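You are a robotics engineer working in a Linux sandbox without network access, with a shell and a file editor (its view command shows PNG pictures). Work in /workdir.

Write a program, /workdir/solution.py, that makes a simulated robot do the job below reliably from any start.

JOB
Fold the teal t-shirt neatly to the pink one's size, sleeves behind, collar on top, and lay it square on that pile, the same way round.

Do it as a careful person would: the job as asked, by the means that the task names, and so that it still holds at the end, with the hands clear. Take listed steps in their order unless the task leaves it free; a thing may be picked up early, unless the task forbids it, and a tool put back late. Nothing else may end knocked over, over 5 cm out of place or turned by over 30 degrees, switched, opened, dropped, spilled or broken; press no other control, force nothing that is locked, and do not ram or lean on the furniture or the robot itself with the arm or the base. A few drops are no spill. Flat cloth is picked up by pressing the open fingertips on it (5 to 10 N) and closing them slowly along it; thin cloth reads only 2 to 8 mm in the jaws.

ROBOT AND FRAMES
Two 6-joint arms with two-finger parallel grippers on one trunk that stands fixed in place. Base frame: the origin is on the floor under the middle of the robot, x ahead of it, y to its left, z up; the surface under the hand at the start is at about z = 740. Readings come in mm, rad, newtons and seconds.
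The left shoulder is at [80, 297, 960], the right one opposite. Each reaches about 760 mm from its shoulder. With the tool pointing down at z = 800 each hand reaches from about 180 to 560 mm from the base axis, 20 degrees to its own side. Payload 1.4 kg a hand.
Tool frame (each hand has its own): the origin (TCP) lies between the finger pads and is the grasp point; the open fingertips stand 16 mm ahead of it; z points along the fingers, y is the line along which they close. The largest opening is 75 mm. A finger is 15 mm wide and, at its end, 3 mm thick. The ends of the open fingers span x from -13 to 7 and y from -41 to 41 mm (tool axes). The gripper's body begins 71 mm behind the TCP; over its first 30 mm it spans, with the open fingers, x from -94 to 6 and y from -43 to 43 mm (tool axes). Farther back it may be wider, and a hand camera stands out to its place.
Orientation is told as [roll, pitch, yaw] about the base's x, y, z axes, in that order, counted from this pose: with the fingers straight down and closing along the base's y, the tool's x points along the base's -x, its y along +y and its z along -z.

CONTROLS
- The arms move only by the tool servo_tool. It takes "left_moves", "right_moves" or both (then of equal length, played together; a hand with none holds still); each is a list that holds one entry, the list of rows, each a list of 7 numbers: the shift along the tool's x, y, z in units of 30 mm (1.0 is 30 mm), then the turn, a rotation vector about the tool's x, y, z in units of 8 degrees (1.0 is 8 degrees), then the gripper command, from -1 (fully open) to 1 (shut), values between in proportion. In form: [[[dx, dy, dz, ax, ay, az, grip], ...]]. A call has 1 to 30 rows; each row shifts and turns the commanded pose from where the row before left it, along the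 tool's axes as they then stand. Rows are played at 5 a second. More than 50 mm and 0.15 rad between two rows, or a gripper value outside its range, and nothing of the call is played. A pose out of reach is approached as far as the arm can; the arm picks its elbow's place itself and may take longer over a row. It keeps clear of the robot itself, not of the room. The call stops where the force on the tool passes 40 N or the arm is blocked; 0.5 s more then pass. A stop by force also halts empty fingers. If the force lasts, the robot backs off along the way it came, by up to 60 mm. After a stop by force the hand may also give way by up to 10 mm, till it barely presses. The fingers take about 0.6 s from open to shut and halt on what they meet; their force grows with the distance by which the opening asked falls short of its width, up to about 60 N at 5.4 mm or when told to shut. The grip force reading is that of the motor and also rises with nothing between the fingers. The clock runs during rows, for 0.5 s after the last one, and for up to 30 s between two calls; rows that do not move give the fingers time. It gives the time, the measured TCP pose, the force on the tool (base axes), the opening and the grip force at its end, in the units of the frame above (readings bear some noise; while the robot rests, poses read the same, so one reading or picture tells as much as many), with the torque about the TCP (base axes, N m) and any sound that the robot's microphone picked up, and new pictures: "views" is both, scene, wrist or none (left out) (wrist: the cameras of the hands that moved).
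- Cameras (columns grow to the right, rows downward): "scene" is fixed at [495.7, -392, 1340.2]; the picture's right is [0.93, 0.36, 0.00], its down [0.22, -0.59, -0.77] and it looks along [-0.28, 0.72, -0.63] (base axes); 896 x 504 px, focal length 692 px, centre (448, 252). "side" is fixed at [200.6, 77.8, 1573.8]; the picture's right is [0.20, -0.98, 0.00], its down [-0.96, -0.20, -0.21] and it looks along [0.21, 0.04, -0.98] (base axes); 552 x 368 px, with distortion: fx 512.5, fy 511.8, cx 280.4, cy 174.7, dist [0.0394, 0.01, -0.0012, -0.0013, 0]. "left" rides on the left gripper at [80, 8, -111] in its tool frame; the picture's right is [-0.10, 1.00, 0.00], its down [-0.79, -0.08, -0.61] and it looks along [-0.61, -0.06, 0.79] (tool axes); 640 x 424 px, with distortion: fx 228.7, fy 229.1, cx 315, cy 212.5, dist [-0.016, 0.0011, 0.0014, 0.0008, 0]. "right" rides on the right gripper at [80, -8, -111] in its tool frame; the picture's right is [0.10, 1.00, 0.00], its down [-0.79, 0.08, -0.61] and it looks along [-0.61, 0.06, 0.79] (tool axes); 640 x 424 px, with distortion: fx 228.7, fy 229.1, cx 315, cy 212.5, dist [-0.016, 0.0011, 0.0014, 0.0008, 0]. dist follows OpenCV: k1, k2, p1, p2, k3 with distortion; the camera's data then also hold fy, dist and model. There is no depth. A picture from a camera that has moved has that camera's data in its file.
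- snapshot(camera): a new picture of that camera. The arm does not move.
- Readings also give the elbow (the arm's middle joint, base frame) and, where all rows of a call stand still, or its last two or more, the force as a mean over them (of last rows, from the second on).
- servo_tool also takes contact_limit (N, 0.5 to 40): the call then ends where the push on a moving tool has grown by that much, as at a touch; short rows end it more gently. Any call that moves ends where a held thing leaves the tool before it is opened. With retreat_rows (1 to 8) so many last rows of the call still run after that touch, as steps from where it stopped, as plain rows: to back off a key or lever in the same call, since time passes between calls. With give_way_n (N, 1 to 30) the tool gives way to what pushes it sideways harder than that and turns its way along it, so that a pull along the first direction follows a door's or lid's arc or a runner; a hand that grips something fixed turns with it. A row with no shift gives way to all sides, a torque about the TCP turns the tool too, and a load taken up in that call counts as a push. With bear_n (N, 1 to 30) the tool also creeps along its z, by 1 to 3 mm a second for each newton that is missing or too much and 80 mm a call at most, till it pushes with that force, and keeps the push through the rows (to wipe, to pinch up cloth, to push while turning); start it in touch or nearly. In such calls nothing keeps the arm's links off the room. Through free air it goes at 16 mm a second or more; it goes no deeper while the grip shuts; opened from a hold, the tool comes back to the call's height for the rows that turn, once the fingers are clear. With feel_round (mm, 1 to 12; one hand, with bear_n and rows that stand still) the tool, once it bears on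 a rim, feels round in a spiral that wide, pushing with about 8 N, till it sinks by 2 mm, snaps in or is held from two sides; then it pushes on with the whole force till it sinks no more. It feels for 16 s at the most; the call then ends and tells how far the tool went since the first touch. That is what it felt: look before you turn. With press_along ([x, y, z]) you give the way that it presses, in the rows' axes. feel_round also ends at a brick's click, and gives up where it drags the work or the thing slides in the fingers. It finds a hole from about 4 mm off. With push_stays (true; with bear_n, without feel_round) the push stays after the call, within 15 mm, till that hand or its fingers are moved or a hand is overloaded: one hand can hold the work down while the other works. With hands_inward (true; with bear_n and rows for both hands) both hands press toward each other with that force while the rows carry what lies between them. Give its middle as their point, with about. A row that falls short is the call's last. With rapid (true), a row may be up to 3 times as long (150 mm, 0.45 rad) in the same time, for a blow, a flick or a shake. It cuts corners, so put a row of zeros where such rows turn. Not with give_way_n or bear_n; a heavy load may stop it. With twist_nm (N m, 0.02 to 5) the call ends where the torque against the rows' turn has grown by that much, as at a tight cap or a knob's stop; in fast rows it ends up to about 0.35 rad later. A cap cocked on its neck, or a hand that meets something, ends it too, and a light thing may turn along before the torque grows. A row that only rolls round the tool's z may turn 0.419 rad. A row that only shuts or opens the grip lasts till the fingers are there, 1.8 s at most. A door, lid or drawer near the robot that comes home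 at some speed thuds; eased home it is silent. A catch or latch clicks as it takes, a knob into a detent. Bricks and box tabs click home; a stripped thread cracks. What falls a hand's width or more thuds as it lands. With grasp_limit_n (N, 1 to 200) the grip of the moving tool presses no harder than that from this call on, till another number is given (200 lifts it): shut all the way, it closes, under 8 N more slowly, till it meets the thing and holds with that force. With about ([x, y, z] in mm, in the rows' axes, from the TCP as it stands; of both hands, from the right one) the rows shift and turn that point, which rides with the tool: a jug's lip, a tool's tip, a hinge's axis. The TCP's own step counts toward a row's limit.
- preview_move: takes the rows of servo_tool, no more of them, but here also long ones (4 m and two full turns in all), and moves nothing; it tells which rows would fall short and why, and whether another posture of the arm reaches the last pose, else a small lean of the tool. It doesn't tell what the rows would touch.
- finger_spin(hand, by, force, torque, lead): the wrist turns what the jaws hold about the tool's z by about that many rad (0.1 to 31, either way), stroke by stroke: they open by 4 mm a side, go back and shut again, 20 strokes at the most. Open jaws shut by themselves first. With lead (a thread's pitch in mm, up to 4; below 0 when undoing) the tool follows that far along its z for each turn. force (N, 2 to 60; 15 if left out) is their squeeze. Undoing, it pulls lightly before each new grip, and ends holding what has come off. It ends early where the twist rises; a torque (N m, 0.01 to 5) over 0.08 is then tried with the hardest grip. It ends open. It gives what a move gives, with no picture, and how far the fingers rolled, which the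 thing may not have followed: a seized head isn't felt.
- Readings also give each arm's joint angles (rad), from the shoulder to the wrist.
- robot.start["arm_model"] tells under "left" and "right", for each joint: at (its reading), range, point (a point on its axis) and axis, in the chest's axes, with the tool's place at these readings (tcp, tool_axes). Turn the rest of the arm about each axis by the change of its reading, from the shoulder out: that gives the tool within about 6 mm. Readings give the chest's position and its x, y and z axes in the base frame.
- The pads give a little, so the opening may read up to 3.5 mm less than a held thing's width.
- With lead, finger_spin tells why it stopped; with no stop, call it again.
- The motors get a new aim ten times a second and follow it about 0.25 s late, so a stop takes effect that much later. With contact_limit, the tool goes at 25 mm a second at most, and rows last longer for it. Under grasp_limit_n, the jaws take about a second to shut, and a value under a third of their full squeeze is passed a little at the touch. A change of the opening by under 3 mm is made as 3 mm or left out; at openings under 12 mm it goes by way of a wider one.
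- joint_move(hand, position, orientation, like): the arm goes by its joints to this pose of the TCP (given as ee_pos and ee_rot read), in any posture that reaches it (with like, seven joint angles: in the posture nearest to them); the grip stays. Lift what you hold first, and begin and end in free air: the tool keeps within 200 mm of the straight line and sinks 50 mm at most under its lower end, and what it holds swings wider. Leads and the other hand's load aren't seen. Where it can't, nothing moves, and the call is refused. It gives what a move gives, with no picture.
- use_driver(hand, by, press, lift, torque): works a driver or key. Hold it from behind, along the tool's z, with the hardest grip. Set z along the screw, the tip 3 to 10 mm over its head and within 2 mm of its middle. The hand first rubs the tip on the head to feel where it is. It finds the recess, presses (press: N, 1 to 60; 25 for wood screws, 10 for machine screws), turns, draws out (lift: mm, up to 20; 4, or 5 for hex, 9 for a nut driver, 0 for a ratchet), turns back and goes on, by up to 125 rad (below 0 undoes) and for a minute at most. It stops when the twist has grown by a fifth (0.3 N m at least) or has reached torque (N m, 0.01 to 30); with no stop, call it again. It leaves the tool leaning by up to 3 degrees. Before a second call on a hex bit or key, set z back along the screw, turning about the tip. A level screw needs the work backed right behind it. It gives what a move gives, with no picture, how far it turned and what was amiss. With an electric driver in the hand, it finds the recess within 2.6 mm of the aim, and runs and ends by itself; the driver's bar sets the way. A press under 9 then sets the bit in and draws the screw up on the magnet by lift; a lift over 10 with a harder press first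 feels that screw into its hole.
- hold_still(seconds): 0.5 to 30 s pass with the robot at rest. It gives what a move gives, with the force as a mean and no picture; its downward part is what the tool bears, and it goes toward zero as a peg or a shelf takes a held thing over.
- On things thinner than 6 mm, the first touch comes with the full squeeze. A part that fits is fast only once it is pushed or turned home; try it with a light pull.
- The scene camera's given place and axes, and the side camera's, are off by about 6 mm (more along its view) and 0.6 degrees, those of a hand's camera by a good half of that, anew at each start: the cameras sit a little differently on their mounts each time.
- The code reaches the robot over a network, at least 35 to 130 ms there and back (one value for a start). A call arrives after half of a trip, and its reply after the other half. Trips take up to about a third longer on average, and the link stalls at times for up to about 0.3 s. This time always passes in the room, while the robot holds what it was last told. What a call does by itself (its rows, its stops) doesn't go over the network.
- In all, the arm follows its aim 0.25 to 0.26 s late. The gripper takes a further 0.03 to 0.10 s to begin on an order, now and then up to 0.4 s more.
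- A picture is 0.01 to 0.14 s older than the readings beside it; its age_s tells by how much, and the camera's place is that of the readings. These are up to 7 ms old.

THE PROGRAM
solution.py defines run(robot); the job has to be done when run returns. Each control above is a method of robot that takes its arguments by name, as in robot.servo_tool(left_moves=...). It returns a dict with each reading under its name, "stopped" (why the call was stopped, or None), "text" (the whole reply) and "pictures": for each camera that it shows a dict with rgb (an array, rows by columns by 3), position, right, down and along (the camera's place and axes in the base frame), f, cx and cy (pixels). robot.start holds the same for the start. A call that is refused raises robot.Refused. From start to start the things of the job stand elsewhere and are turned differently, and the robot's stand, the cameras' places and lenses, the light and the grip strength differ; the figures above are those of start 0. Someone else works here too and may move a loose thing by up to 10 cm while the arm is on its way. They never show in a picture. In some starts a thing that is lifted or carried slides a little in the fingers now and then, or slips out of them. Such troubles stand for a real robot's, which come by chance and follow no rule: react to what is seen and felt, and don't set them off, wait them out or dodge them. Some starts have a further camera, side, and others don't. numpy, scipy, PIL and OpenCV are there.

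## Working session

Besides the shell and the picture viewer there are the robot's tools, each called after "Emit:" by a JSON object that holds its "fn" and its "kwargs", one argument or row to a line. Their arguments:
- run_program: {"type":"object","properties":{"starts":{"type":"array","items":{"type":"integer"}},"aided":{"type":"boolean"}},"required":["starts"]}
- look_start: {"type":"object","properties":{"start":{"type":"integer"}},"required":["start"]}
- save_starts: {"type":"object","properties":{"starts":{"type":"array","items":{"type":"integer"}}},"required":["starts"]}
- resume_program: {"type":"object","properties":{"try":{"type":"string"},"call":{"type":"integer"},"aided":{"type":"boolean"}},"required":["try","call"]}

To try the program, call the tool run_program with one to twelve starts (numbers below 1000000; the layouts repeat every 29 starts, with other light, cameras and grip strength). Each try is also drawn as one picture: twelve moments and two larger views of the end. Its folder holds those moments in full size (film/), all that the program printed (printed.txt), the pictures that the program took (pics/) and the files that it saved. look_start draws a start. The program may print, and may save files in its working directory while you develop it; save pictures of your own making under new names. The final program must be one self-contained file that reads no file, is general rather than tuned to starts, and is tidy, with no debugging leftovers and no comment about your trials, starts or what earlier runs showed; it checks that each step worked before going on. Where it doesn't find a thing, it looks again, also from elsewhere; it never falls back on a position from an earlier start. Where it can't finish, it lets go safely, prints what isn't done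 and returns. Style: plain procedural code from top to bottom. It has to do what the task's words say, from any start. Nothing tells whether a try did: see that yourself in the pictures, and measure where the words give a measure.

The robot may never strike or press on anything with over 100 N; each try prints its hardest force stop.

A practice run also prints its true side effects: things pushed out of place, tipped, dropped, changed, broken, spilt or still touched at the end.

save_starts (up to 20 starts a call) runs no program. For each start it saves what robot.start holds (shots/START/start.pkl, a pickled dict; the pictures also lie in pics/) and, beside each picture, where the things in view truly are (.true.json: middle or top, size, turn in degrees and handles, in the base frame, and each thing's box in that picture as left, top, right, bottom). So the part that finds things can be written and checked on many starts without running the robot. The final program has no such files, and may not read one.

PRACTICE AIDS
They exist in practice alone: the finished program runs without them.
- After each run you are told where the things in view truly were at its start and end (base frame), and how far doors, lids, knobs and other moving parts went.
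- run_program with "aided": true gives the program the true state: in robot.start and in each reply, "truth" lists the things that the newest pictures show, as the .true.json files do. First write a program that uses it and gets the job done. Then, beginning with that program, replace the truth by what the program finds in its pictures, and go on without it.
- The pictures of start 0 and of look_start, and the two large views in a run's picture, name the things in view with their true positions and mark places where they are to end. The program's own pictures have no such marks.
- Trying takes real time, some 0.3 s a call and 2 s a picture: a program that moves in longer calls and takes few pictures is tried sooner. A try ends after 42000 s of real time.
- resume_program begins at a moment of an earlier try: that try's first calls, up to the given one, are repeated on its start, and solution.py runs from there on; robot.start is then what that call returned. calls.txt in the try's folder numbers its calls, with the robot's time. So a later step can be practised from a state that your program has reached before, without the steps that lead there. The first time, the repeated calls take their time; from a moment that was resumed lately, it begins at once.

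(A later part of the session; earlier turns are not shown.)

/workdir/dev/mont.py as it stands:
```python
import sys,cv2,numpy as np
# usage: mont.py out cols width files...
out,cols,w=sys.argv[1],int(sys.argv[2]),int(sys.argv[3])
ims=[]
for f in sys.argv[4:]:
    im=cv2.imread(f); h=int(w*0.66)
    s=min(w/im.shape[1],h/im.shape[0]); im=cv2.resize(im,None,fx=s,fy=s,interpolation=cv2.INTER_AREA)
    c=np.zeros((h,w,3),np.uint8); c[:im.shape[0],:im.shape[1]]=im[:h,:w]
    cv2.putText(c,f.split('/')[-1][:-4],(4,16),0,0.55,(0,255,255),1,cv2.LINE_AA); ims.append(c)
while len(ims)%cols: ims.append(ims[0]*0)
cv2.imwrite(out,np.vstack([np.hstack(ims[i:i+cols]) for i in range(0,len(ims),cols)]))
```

View /tmp/m1.png

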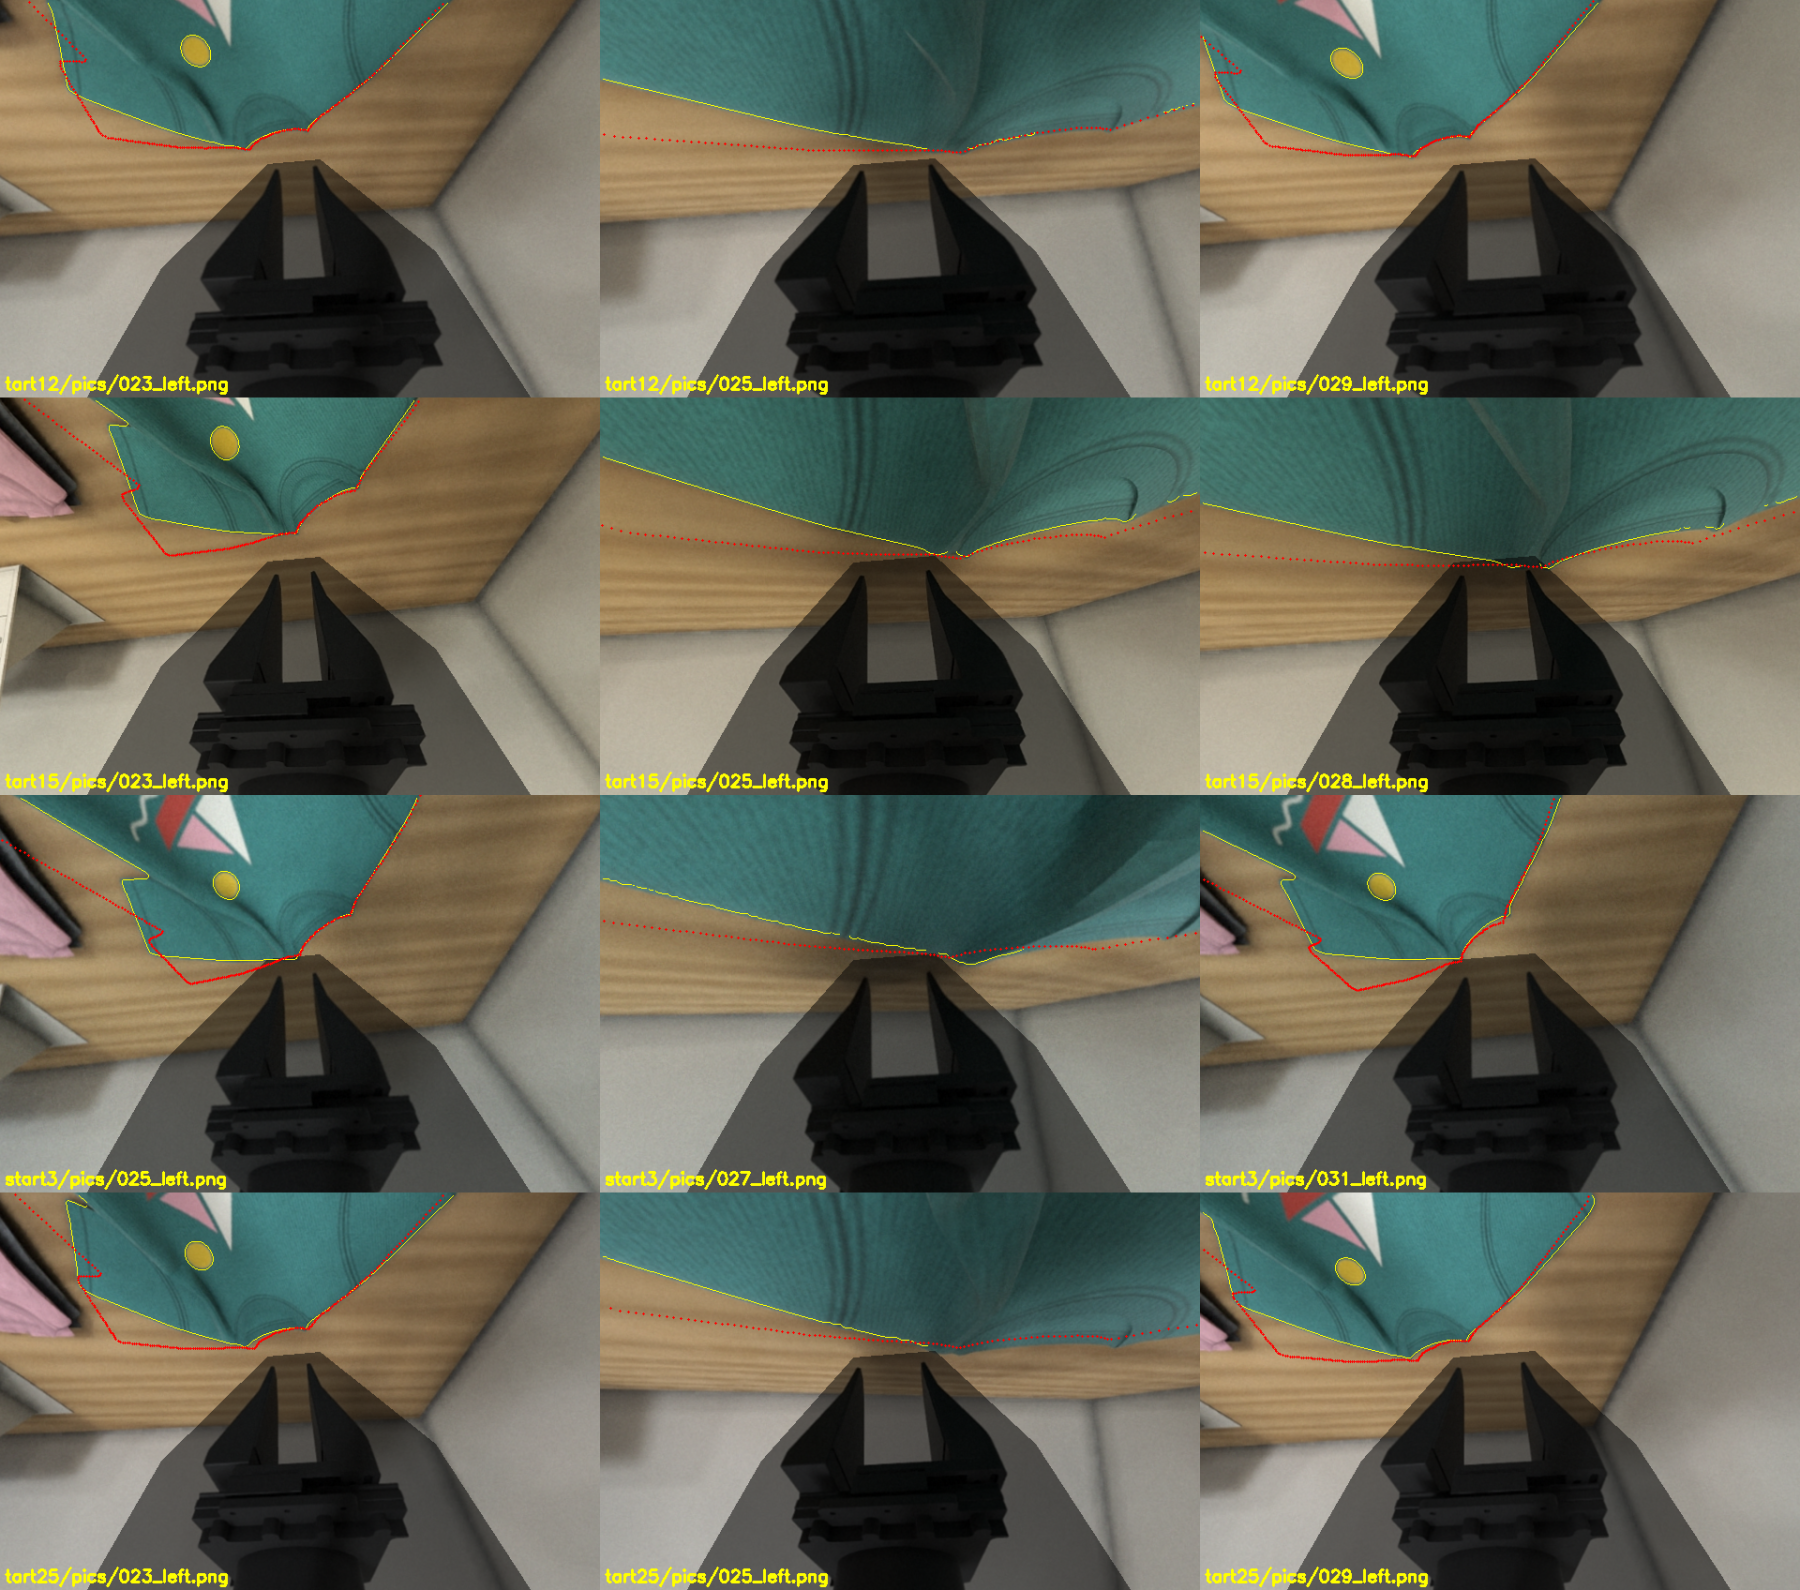

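```bash
cd /workdir; awk '/take_shoulder/{f=1} f' runs/010_start8/log.txt | cut -c1-165; awk '/lay_strip/{f=1} f' runs/010_start13/log.txt | cut -c1-165 | head -48
```

```text
 18 take_shoulder              t=25.1 l [484.6 100.7 961.5] [ -1. -13.  -0.] F [-4.  2. -2.] w 22.6 0.0 
    search take_shoulder/search_shirt [130.1 -88.6  29.6] lean [1.8 0.4 3.9] met 0.85
 20 take_shoulder/pinch        t=28.1 l [566.2  44.1 776.6] [ -1. -25.  20.] F [-7.  4. -0.] w 42.6 0.0 
    match take_shoulder/pinch/sight frame [131.6 -40.2  24.3] moved [ 1.5 48.4 -5.3] lean [1.7 0.8 7.5] met 1.00 658
 22 take_shoulder/pinch        t=29.4 l [579.   46.4 764.4] [ -3. -27.  21.] F [-0. -1.  0.] w 42.6 0.2 
    match take_shoulder/pinch/sight frame [124.8 -20.6  22.3] moved [-6.8 19.6 -2.1] lean [2.4 1.1 4.7] met 0.91 586
 24 take_shoulder/pinch        t=30.7 l [579.6  49.4 749.8] [ -1. -25.  20.] F [ 4. -3. -0.] w 42.6 0.0 
 25 take_shoulder/pinch/bear   t=33.5 l [582.7  48.1 743.2] [ -2. -26.  20.] F [-1.  0.  4.] w 41.5 0.5 
    match take_shoulder/pinch/sight frame [124.2  -9.4  20.4] moved [-0.6 11.1 -1.9] lean [2.8 0.7 3.5] met 0.88 620
 27 take_shoulder/pinch/bear   t=36.8 l [582.2  49.  740.9] [ -3. -28.  21.] F [-7.  4.  7.] w 3.2 40.1 
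 28 take_shoulder/pinch/set_finger t=37.9 l [583.1  49.5 741. ] [ -3. -28.  21.] F [-2.  1.  7.] w 3.2 40.2 
 29 take_shoulder/shift        t=39.4 l [565.7  58.  767.1] [  1. -23.  19.] F [-6.  3. -0.] w 3.2 40.0 
 30 lay_strip                  t=44.5 l [ 496.   312.4 1135.4] [-20. -36.  67.] F [-2. -0. -4.] w 3.2 40.5 
 30 lay_strip                  t=44.5 r [ 389.4  -86.5 1138.6] [-22. -22.  80.] F [3. 3. 4.] w 2.6 56.4 
   TRUE [[410, -102, 864], [420, -104, 1070], [498, 229, 965], [443, 271, 803]] [508.0, 337.0, 1077.0] 1153.0 wall 1533
 31 lay_strip                  t=50.7 l [537.3 303.6 759. ] [ -1. -26.  66.] F [-6.  0. -0.] w 3.2 40.4 
 31 lay_strip                  t=50.7 r [ 427.5 -103.   755.2] [-1.  0. 75.] F [-2. -0.  1.] w 2.6 56.3 
   TRUE [[312, -91, 741], [373, -129, 741], [363, 264, 748], [438, 254, 741]] [485.0, 344.0, 742.0] 774.0 wall 1751
 32 lay_strip/let_go/set_fingers t=52.0 l [538.7 305.7 759.9] [ -1. -27.  66.] F [-0.  1.  0.] w 22.0 0.0 
 32 lay_strip/let_go/set_fingers t=52.0 r [ 428.3 -103.1  755.3] [-1.  0. 75.] F [0. 0. 0.] w 21.8 0.1 
 33 lay_strip/let_go/shift     t=53.9 l [558.8 301.  824.7] [  0. -27.  65.] F [-0.  1. -0.] w 22.0 0.0 
 33 lay_strip/let_go/shift     t=53.9 r [ 447.3 -108.4  817.3] [ 1.  1. 75.] F [-6. -3. -1.] w 21.8 0.0 
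 34                            t=57.0 l [306.4 150.8 999.6] [  0.  -1. -11.] F [2. 0. 1.] w 22.0 0.1 
 34                            t=57.0 r [ 284.  -100.4 1003. ] [ 4. -1.  8.] F [-0. -1. -1.] w 21.8 0.1 
 35 find_pile/beside_pile      t=58.3 r [ 328.7  -57.8 1007.6] [ 8. -3. -4.] F [-3. -3. -2.] w 21.8 0.0 
    measure find_pile/measure [ 401.9 -271.3   -0.7] len 236 [198. 202. 204. 206. 208. 208. 210. 212. 212.]
    match find_pile frame [ 402.  -271.1   -0.1] moved [0.  0.2 0.6] lean [-2.7 -0.5 -0.2] met 1.00 551
 37 sight_pile                 t=62.9 l [ 398.8 -201.5  861.8] [   6.  -38. -104.] F [-3.  3. -0.] w 22.0 0.1 
 37 sight_pile                 t=62.9 r [ 400.5 -343.1  854.9] [ -0.  10. -58.] F [-0.  1.  0.] w 21.8 0.0 
    match sight_pile frame [ 404.7 -282.7    0.1] moved [  2.7 -11.6   0.2] lean [-0.5 -1.7 -1. ] met 0.91 525
    match sight_pile frame [ 404.2 -269.1   -2.7] moved [ 2.3  2.  -2.6] lean [ 0.3  0.5 -3. ] met 0.90 418
 40 sight_pile/shift           t=65.0 l [ 395.5 -175.4  963.3] [   9.  -39. -105.] F [-4.  5. -3.] w 22.0 0.1 
 40 sight_pile/shift           t=65.0 r [ 401.5 -314.4  962.1] [  3.   8. -57.] F [ 6. -2.  2.] w 21.8 0.1 
 41 take_middle                t=68.8 l [ 307.8  148.7 1002.3] [ -1.  -2. -12.] F [ 2. -0.  1.] w 22.0 0.0 
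 41 take_middle                t=68.8 r [ 330.4 -197.   981.3] [ 0.  0. -1.] F [2. 1. 1.] w 21.8 0.1 
 42 take_middle/find_strip/overvie t=69.9 l [ 303.5  151.  1001.3] [ -1.  -1. -12.] F [ 1. -0.  0.] w 22.0 0.1 
    measure take_middle/find_strip/measure [417.7 122.5  74.3] len 507 [215. 216. 217. 217. 216. 215. 215. 215. 200.]
 44 take_middle                t=72.8 l [325.2 148.8 868.3] [  0. -36. -25.] F [ 3. -1.  1.] w 22.0 0.1 
 44 take_middle                t=72.8 r [503.4  97.8 870.9] [  5. -33.  14.] F [-5. -4. -2.] w 21.8 0.0 
 45 take_middle/pinch          t=74.3 l [361.2 140.5 781.4] [ -0. -37. -26.] F [-1.  0.  3.] w 42.0 0.1 
 45 take_middle/pinch          t=74.3 r [479.3 105.1 780.7] [  0. -25.  17.] F [-7. -7.  1.] w 41.8 0.1 
    match take_middle/pinch/sight frame [416.3 117.6  74.8] moved [-1.7 -6.2  0.5] lean [-1.  -0.5  4.3] met 0.68 1689
    match take_middle/pinch/sight frame [425.6 127.7  76. ] moved [7.6 3.9 1.7] lean [-3.5 -0.2  9.8] met 0.57 1938
 48 take_middle/pinch          t=76.3 l [359.5 134.6 751.2] [  0. -37. -26.] F [-0.  1.  2.] w 42.0 0.0 
 48 take_middle/pinch          t=76.3 r [488.  116.  753.8] [  2. -28.  15.] F [ 6.  6. -1.] w 41.8 0.1 
 49 take_middle/pinch/bear     t=78.6 l [366.6 130.4 738.8] [  0. -40. -26.] F [-2.  1.  6.] w 42.0 0.0 
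 49 take_middle/pinch/bear     t=78.6 r [490.1 118.  751.1] [  3. -30.  15.] F [-4. -4.  6.] w 41.8 0.4 
    match take_middle/pinch/sight frame [403.  109.9  77.9] moved [-13.3  -7.7   3.1] lean [-2.2 -1.4 -1.1] met 0.35 1015
    match take_middle/pinch/sight frame [431.6 137.9  80.5] moved [ 6.1 10.3  4.5] lean [-3.7  5.2  7.2] met 0.51 1409
 52 take_middle/pinch/shift    t=80.8 l [358.9 134.7 816.8] [  0. -34. -26.] F [-0.  0. -2.] w 42.0 0.1 
 52 take_middle/pinch/shift    t=80.8 r [483.4 112.8 819. ] [  3. -28.  15.] F [-6. -7.  0.] w 41.8 0.1 
 53 take_middle                t=83.6 l [ 304.2  151.4 1001.6] [ -1.  -1. -12.] F [-4.  2. -3.] w 42.0 0.1 
 53 take_middle                t=83.6 r [ 330.6 -199.4  980.3] [-0.  0.  0.] F [1. 1. 0.] w 41.8 0.0 
 54 take_middle/find_strip/overvie t=84.7 l [306.  150.5 999.6] [ -0.  -1. -12.] F [-1.  1. -1.] w 42.0 0.0 
    measure take_middle/find_strip/measure [420.6 123.1  75.2] len 500 [216. 218. 217. 217. 216. 215. 215. 214. 200.]
 56 take_middle                t=87.6 l [329.1 143.7 870.2] [ -0. -36. -24.] F [ 0. -1.  2.] w 42.0 0.1 
 56 take_middle                t=87.6 r [513.   98.4 873.1] [  6. -33.  14.] F [6. 6. 1.] w 41.8 0.0 
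 57 take_middle/pinch          t=89.1 l [362.4 134.3 780.9] [  0. -37. -25.] F [-0.  0.  1.] w 42.0 0.2 
 57 take_middle/pinch          t=89.1 r [476.9 105.6 784.8] [  0. -25.  17.] F [-6. -6.  0.] w 41.8 0.1 
    match take_middle/pinch/sight frame [417.6 116.   75.7] moved [-2.6 -5.4  0.5] lean [-1.1 -0.6  3.7] met 0.66 1713
    match take_middle/pinch/sight frame [427.1 126.9  77.4] moved [6.9 5.6 2.2] lean [-3.8  1.2 12. ] met 0.61 1815
 60 take_middle/pinch          t=91.2 l [360.2 133.5 752.3] [ -0. -37. -25.] F [-1.  0.  2.] w 42.0 0.1 
 60 take_middle/pinch          t=91.2 r [489.2 116.2 752.3] [  2. -28.  16.] F [2. 2. 3.] w 41.8 0.1 
 61 take_middle/pinch/bear     t=93.5 l [367.5 128.1 739.1] [ -0. -40. -25.] F [-0.  0.  4.] w 42.0 0.0 
 61 take_middle/pinch/bear     t=93.5 r [491.2 118.1 751.3] [  3. -30.  16.] F [0. 1. 6.] w 41.8 0.3 
    match take_middle/pinch/sight frame [417.5 106.4  80.7] moved [-0.  -9.6  5. ] lean [-1.9 -0.6  1.7] met 0.35 818
    match take_middle/pinch/sight frame [429.4 137.   81. ] moved [ 2.3 10.   3.5] lean [-3.1  5.1  2.7] met 0.50 1222
 64 take_middle/pinch/shift    t=95.8 l [359.8 134.7 817. ] [  0. -34. -25.] F [-0. -0. -3.] w 42.0 0.0 
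 64 take_middle/pinch/shift    t=95.8 r [483.8 110.8 809.3] [  2. -27.  16.] F [-1. -2. -1.] w 41.8 0.1 
 65 take_middle                t=98.5 l [ 306.3  148.6 1001. ] [ -0.  -1. -13.] F [-2.  1. -2.] w 42.0 0.0 
 65 take_middle                t=98.5 r [ 329.7 -199.8  983. ] [ 0. -0. -0.] F [-3. -0. -1.] w 41.8 0.1 
 66 take_middle/find_strip/overvie t=99.6 l [ 305.7  148.8 1000.8] [ -0.  -1. -12.] F [ 0. -1.  1.] w 42.0 0.0 
    measure take_middle/find_strip/measure [426.  128.6  76.7] len 495 [223. 223. 221. 220. 219. 217. 216. 214. 199.]
 68 take_middle                t=102.5 l [330.  146.  869.8] [ -1. -38. -23.] F [-0. -0.  1.] w 42.0 0.0 
 68 take_middle                t=102.5 r [514.5 102.  868.5] [  5. -35.  16.] F [-6. -6. -1.] w 41.8 0.0 
 69 take_middle/pinch          t=104.0 l [368.8 138.1 781. ] [  1. -40. -23.] F [0. 0. 2.] w 42.0 0.1 
 69 take_middle/pinch          t=104.0 r [486.8 111.7 786.3] [  0. -27.  19.] F [2. 4. 1.] w 41.8 0.1 
    match take_middle/pinch/sight frame [421.8 119.3  77.3] moved [-3.2 -5.   0.7] lean [-1.3 -0.4  4. ] met 0.65 1799
    match take_middle/pinch/sight frame [430.7 134.   78.7] moved [5.7 9.7 2.1] lean [-3.5  2.6 11.4] met 0.61 1763
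 72 take_middle/pinch          t=106.2 l [363.6 133.  750.2] [ -0. -39. -24.] F [1. 1. 1.] w 42.0 0.0 
 72 take_middle/pinch          t=106.2 r [495.5 124.2 753.3] [  2. -31.  17.] F [6. 7. 2.] w 41.8 0.0 
 73 take_middle/pinch/bear     t=108.4 l [371.8 127.  738.7] [ -1. -42. -23.] F [-1.  1.  6.] w 42.0 0.1 
 73 take_middle/pinch/bear     t=108.4 r [496.5 127.4 752.1] [  3. -32.  17.] F [2. 4. 6.] w 41.8 0.0 
    match take_middle/pinch/sight frame [432.8 113.6  81.6] moved [11.  -5.7  4.3] lean [-2.2 -0.6  7. ] met 0.21 671
    match take_middle/pinch/sight frame [415.2 136.6  78.2] moved [-15.5   2.5  -0.6] lean [-1.2  2.1 -8. ] met 0.45 1030
 76 take_middle/pinch/shift    t=110.8 l [361.8 131.6 815.6] [  0. -36. -23.] F [-0. -1. -1.] w 42.0 0.1 
 76 take_middle/pinch/shift    t=110.8 r [488.8 117.5 811.6] [  2. -29.  18.] F [-7. -6. -1.] w 41.8 0.0 
 77 take_middle                t=113.5 l [ 305.1  150.4 1002.2] [ -0.  -1. -12.] F [-4.  2. -4.] w 42.0 0.0 
 77 take_middle                t=113.5 r [ 332.3 -194.5  979.1] [ 0. -0.  0.] F [3. 2. 1.] w 41.8 0.1 
 78 take_middle/find_strip/overvie t=114.5 l [ 305.8  149.8 1000.7] [ -0.  -1. -12.] F [-2.  0. -1.] w 42.0 0.1 
    measure take_middle/find_strip/measure [429.6 130.9  77.9] len 493 [225. 223. 221. 220. 219. 218. 215. 213. 198.]
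 80 take_middle                t=117.4 l [333.6 143.  870.1] [ -1. -39. -21.] F [1. 0. 1.] w 42.0 0.0 
 80 take_middle                t=117.4 r [520.3 101.3 874.4] [  5. -35.  17.] F [2. 1. 0.] w 41.8 0.0 
 81 take_middle/pinch          t=118.9 l [372.3 140.5 780.6] [  0. -39. -22.] F [-1. -1.  2.] w 42.0 0.1 
 81 take_middle/pinch          t=118.9 r [487.4 114.1 780.5] [  0. -28.  20.] F [-5. -6.  0.] w 41.8 0.0 
    match take_middle/pinch/sight frame [424.5 121.3  78.6] moved [-4.  -4.3  0.8] lean [-1.3 -0.7  2.9] met 0.70 1816
    match take_middle/pinch/sight frame [435.2 134.   80. ] moved [6.7 8.5 2.1] lean [-3.5  1.8 10.7] met 0.58 1757
 84 take_middle/pinch          t=120.9 l [364.6 131.8 751.9] [  0. -39. -23.] F [ 2. -1. -1.] w 42.0 0.1 
 84 take_middle/pinch          t=120.9 r [496.2 125.  752.3] [  2. -30.  19.] F [-7. -7.  3.] w 41.8 0.1 
 85 take_middle/pinch/bear     t=123.3 l [372.1 127.9 739. ] [ -0. -42. -22.] F [-1. -0.  4.] w 42.0 0.1 
 85 take_middle/pinch/bear     t=123.3 r [500.9 128.3 752. ] [  3. -32.  19.] F [2. 2. 5.] w 41.8 0.3 
    match take_middle/pinch/sight frame [426.  111.4  82.5] moved [ 1.5 -9.8  3.9] lean [-1.5 -1.8  2.7] met 0.28 731
    match take_middle/pinch/sight frame [421.3 141.5  80.2] moved [-13.8   7.5   0.2] lean [-1.1  3.1 -8.6] met 0.51 1088
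 88 take_middle/pinch/shift    t=125.5 l [364.3 133.5 815.7] [  1. -36. -23.] F [-4.  2. -1.] w 42.0 0.1 
 88 take_middle/pinch/shift    t=125.5 r [493.8 123.5 813.5] [  3. -32.  18.] F [6. 6. 0.] w 41.8 0.1 
   TRUE [[339, -85, 742], [417, -111, 742], [366, 258, 748], [443, 261, 741]] [471.0, 357.0, 742.0] 770.0 wall 2336
   TRUE [[339, -85, 742], [417, -111, 742], [366, 258, 748], [443, 261, 741]] [471.0, 357.0, 742.0] 770.0 wall 2337
 48 lay_strip                  t=69.8 l [ 499.4  306.7 1126.5] [-18. -35.  65.] F [-4. -2. -6.] w 2.7 53.3 
 48 lay_strip                  t=69.8 r [ 388.9  -82.  1139.1] [-22. -23.  80.] F [-2.  0. -2.] w 2.2 24.0 
   TRUE [[413, -74, 857], [387, -104, 1053], [509, 246, 986], [439, 237, 758]] [513.0, 332.0, 1022.0] 1142.0 wall 1849
 49 lay_strip                  t=75.9 l [533.3 298.2 756.9] [ -1. -25.  66.] F [-4. -2. -0.] w 2.7 52.8 
 49 lay_strip                  t=75.9 r [ 428.1 -103.   756.1] [-2. -1. 75.] F [-1.  2.  1.] w 2.2 24.3 
   TRUE [[360, -76, 742], [356, -103, 742], [397, 266, 745], [420, 233, 741]] [437.0, 345.0, 742.0] 776.0 wall 1957
 50 lay_strip/let_go/set_fingers t=77.1 l [534.5 306.3 758.1] [ -0. -27.  66.] F [-2.  0.  1.] w 21.8 0.1 
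 50 lay_strip/let_go/set_fingers t=77.1 r [ 425.5 -110.   755.2] [-1. -0. 75.] F [-1. -0.  1.] w 22.3 0.1 
 51 lay_strip/let_go/shift     t=78.7 l [557.9 305.7 822.8] [ -0. -27.  66.] F [-5.  1. -1.] w 21.8 0.2 
 51 lay_strip/let_go/shift     t=78.7 r [ 443.1 -120.8  818.1] [ 1.  2. 75.] F [-1. -0. -2.] w 22.3 0.1 
 52                            t=81.9 l [308.1 151.3 999.1] [  1.  -1. -11.] F [ 0.  1. -1.] w 21.8 0.1 
 52                            t=81.9 r [ 282.7 -100.9 1001.6] [ 4. -1.  8.] F [3. 1. 1.] w 22.3 0.1 
 53 find_pile/beside_pile      t=83.3 r [ 394.2  -73.5 1007.2] [10. -9. -4.] F [-6. -2. -3.] w 22.3 0.1 
    measure find_pile/measure [ 502.1 -287.8    6.5] len 238 [199. 202. 205. 208. 210. 213. 214. 216. 216.]
    match find_pile frame [ 502.3 -288.9    6.8] moved [ 0.2 -1.1  0.3] lean [-0.6  3.4  3.6] met 0.98 499
 55 sight_pile                 t=87.7 l [ 487.6 -210.4  862.7] [  19.  -46. -106.] F [-1.  2.  0.] w 21.8 0.0 
 55 sight_pile                 t=87.7 r [ 512.  -367.5  855.8] [  5.   5. -51.] F [-9.  3. -1.] w 22.3 0.0 
    match sight_pile frame [ 492.3 -304.     6.3] moved [-10.  -15.1  -0.5] lean [ 1.4 -2.6  1. ] met 0.86 584
    match sight_pile frame [ 505.4 -287.8    4.4] moved [ 3.   1.1 -2.4] lean [5.1 0.5 1.5] met 0.96 404
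 58 sight_pile/shift           t=89.5 l [ 489.5 -183.3  974.3] [  20.  -51. -106.] F [ 6. -6.  1.] w 21.8 0.1 
 58 sight_pile/shift           t=89.5 r [ 521.2 -342.5  960.8] [  8.  -6. -51.] F [ 5. -1.  2.] w 22.3 0.1 
 59 take_middle                t=93.2 l [305.  150.  996.4] [ -0.  -0. -12.] F [-1.  0. -2.] w 21.8 0.0 
 59 take_middle                t=93.2 r [ 321.7 -196.7  985.6] [ 0.  2. -1.] F [ 2. -0.  0.] w 22.3 0.0 
 60 take_middle/find_strip/overvie t=94.1 l [304.8 150.9 999.5] [ -0.  -1. -12.] F [ 1.  0. -0.] w 21.8 0.1 
    measure take_middle/find_strip/measure [407.3 124.2  78.2] len 489 [190. 203. 215. 225. 228. 225. 221. 216. 206.]
 62 take_middle                t=97.0 l [301.4 136.5 874.1] [ -1. -36. -21.] F [ 0.  1. -0.] w 21.8 0.1 
 62 take_middle                t=97.0 r [510.2  95.6 869.3] [  4. -32.  19.] F [5. 5. 0.] w 22.3 0.0 
 63 take_middle/pinch          t=98.4 l [337.1 132.2 781.8] [  0. -37. -22.] F [ 0. -0.  2.] w 41.7 0.1 
 63 take_middle/pinch          t=98.4 r [476.6 102.4 784.1] [  0. -24.  21.] F [-0.  0.  0.] w 42.2 0.0 
    match take_middle/pinch/sight frame [408.5 111.1  79.1] moved [ 2.7 -5.5  0.9] lean [0.4 2.1 9.7] met 0.48 1388
    match take_middle/pinch/sight frame [422.  132.3  81.4] moved [16.2 15.7  3.1] lean [-4.5  3.3 13.7] met 0.49 2134
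 66 take_middle/pinch          t=99.8 l [335.2 127.5 767.9] [  1. -36. -22.] F [-1.  2.  2.] w 41.7 0.1 
 66 take_middle/pinch          t=99.8 r [493.6 119.1 762.9] [  3. -29.  19.] F [ 6.  7. -2.] w 42.2 0.2 
    match take_middle/pinch/sight frame [411.2 112.3  78.4] moved [ 2.7  1.2 -0.7] lean [ 1.   2.6 11.4] met 0.50 1168
    match take_middle/pinch/sight frame [424.7 140.4  80.2] moved [ 2.8  8.1 -1.2] lean [-2.   2.8  3.5] met 0.36 2156
 69 take_middle/pinch/shift    t=101.8 l [336.  126.8 855.6] [  0. -36. -22.] F [ 0.  0. -1.] w 41.7 0.1 
 69 take_middle/pinch/shift    t=101.8 r [492.5 119.5 848.5] [  4. -32.  18.] F [4. 4. 0.] w 42.2 0.1 
 70 take_middle                t=104.6 l [ 304.6  151.1 1001.8] [ -0.  -1. -12.] F [-4.  1. -3.] w 41.7 0.1 
 70 take_middle                t=104.6 r [ 332.1 -197.9  980.9] [ 0. -1.  0.] F [ 2.  1. -1.] w 42.2 0.0 
 71 take_middle/find_strip/overvie t=105.5 l [ 305.1  149.2 1000.3] [ -1.  -1. -12.] F [-2.  1. -2.] w 41.7 0.1 
    measure take_middle/find_strip/measure [406.1 123.9  77.9] len 489 [189. 203. 215. 224. 228. 224. 221. 215. 203.]
 73 take_middle                t=108.3 l [298.7 138.1 870.3] [ -1. -34. -21.] F [ 3. -0.  0.] w 41.7 0.1 
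 73 take_middle                t=108.3 r [505.3  91.1 873.5] [  5. -31.  17.] F [-7. -6. -1.] w 42.2 0.1 
 74 take_middle/pinch          t=109.9 l [335.5 132.5 781.5] [  0. -36. -23.] F [ 2. -2.  0.] w 41.7 0.1 
 74 take_middle/pinch          t=109.9 r [477.1 102.8 778.6] [  0. -23.  20.] F [-7. -7.  1.] w 42.2 0.2 
    match take_middle/pinch/sight frame [407.6 110.6  79. ] moved [ 3.1 -6.   1.2] lean [0.3 2.1 9.1] met 0.51 1376
    match take_middle/pinch/sight frame [418.1 126.3  81. ] moved [13.6  9.6  3.1] lean [-4.2  2.7  9.2] met 0.41 2144
 77 take_middle/pinch/shift    t=111.9 l [334.3 133.5 867.2] [  0. -34. -22.] F [ 1. -1. -0.] w 41.7 0.1 
```

```bash
cd /workdir; ls runs/010_start8/pics/*.png | xargs -n1 basename | tr '\n' ' '; echo;  ls runs/010_start13/pics/*.png | xargs -n1 basename | tr '\n' ' '; cd runs/010_start8/pics; python3 /workdir/dev/mont.py /tmp/m1.png 3 640 $(ls *left.png *right.png *scene.png | sort | awk -F_ '$1>=44 && $1<=66')
```

```text
000_left.png 000_right.png 000_scene.png 000_side.png 002_left.png 003_right.png 004_scene.png 006_right.png 008_right.png 012_right.png 015_right.png 023_left.png 025_left.png 028_left.png 031_left.png 036_left.png 036_right.png 036_scene.png 037_left.png 037_right.png 037_scene.png 043_right.png 046_left.png 047_right.png 052_left.png 056_left.png 057_right.png 060_left.png 061_right.png 066_left.png 070_left.png 071_right.png 075_left.png 076_right.png 081_left.png 085_left.png 086_right.png 089_left.png 090_right.png 095_left.png 099_left.png 100_right.png 103_left.png 104_right.png 107_scene.png 108_side.png 
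000_left.png 000_right.png 000_scene.png 000_side.png 002_left.png 003_right.png 004_scene.png 006_right.png 008_right.png 012_right.png 015_right.png 023_left.png 025_left.png 028_left.png 031_left.png 035_left.png 038_left.png 040_left.png 043_left.png 047_left.png 049_left.png 053_left.png 058_left.png 058_right.png 058_scene.png 059_left.png 059_right.png 059_scene.png 065_right.png 068_left.png 069_right.png 074_left.png 078_left.png 079_right.png 081_left.png 082_right.png 087_left.png 090_left.png 091_right.png 096_left.png 100_left.png 101_right.png 103_left.png 104_right.png 109_left.png 112_left.png 113_right.png 115_left.png 116_right.png 119_scene.png 120_side.png 
```

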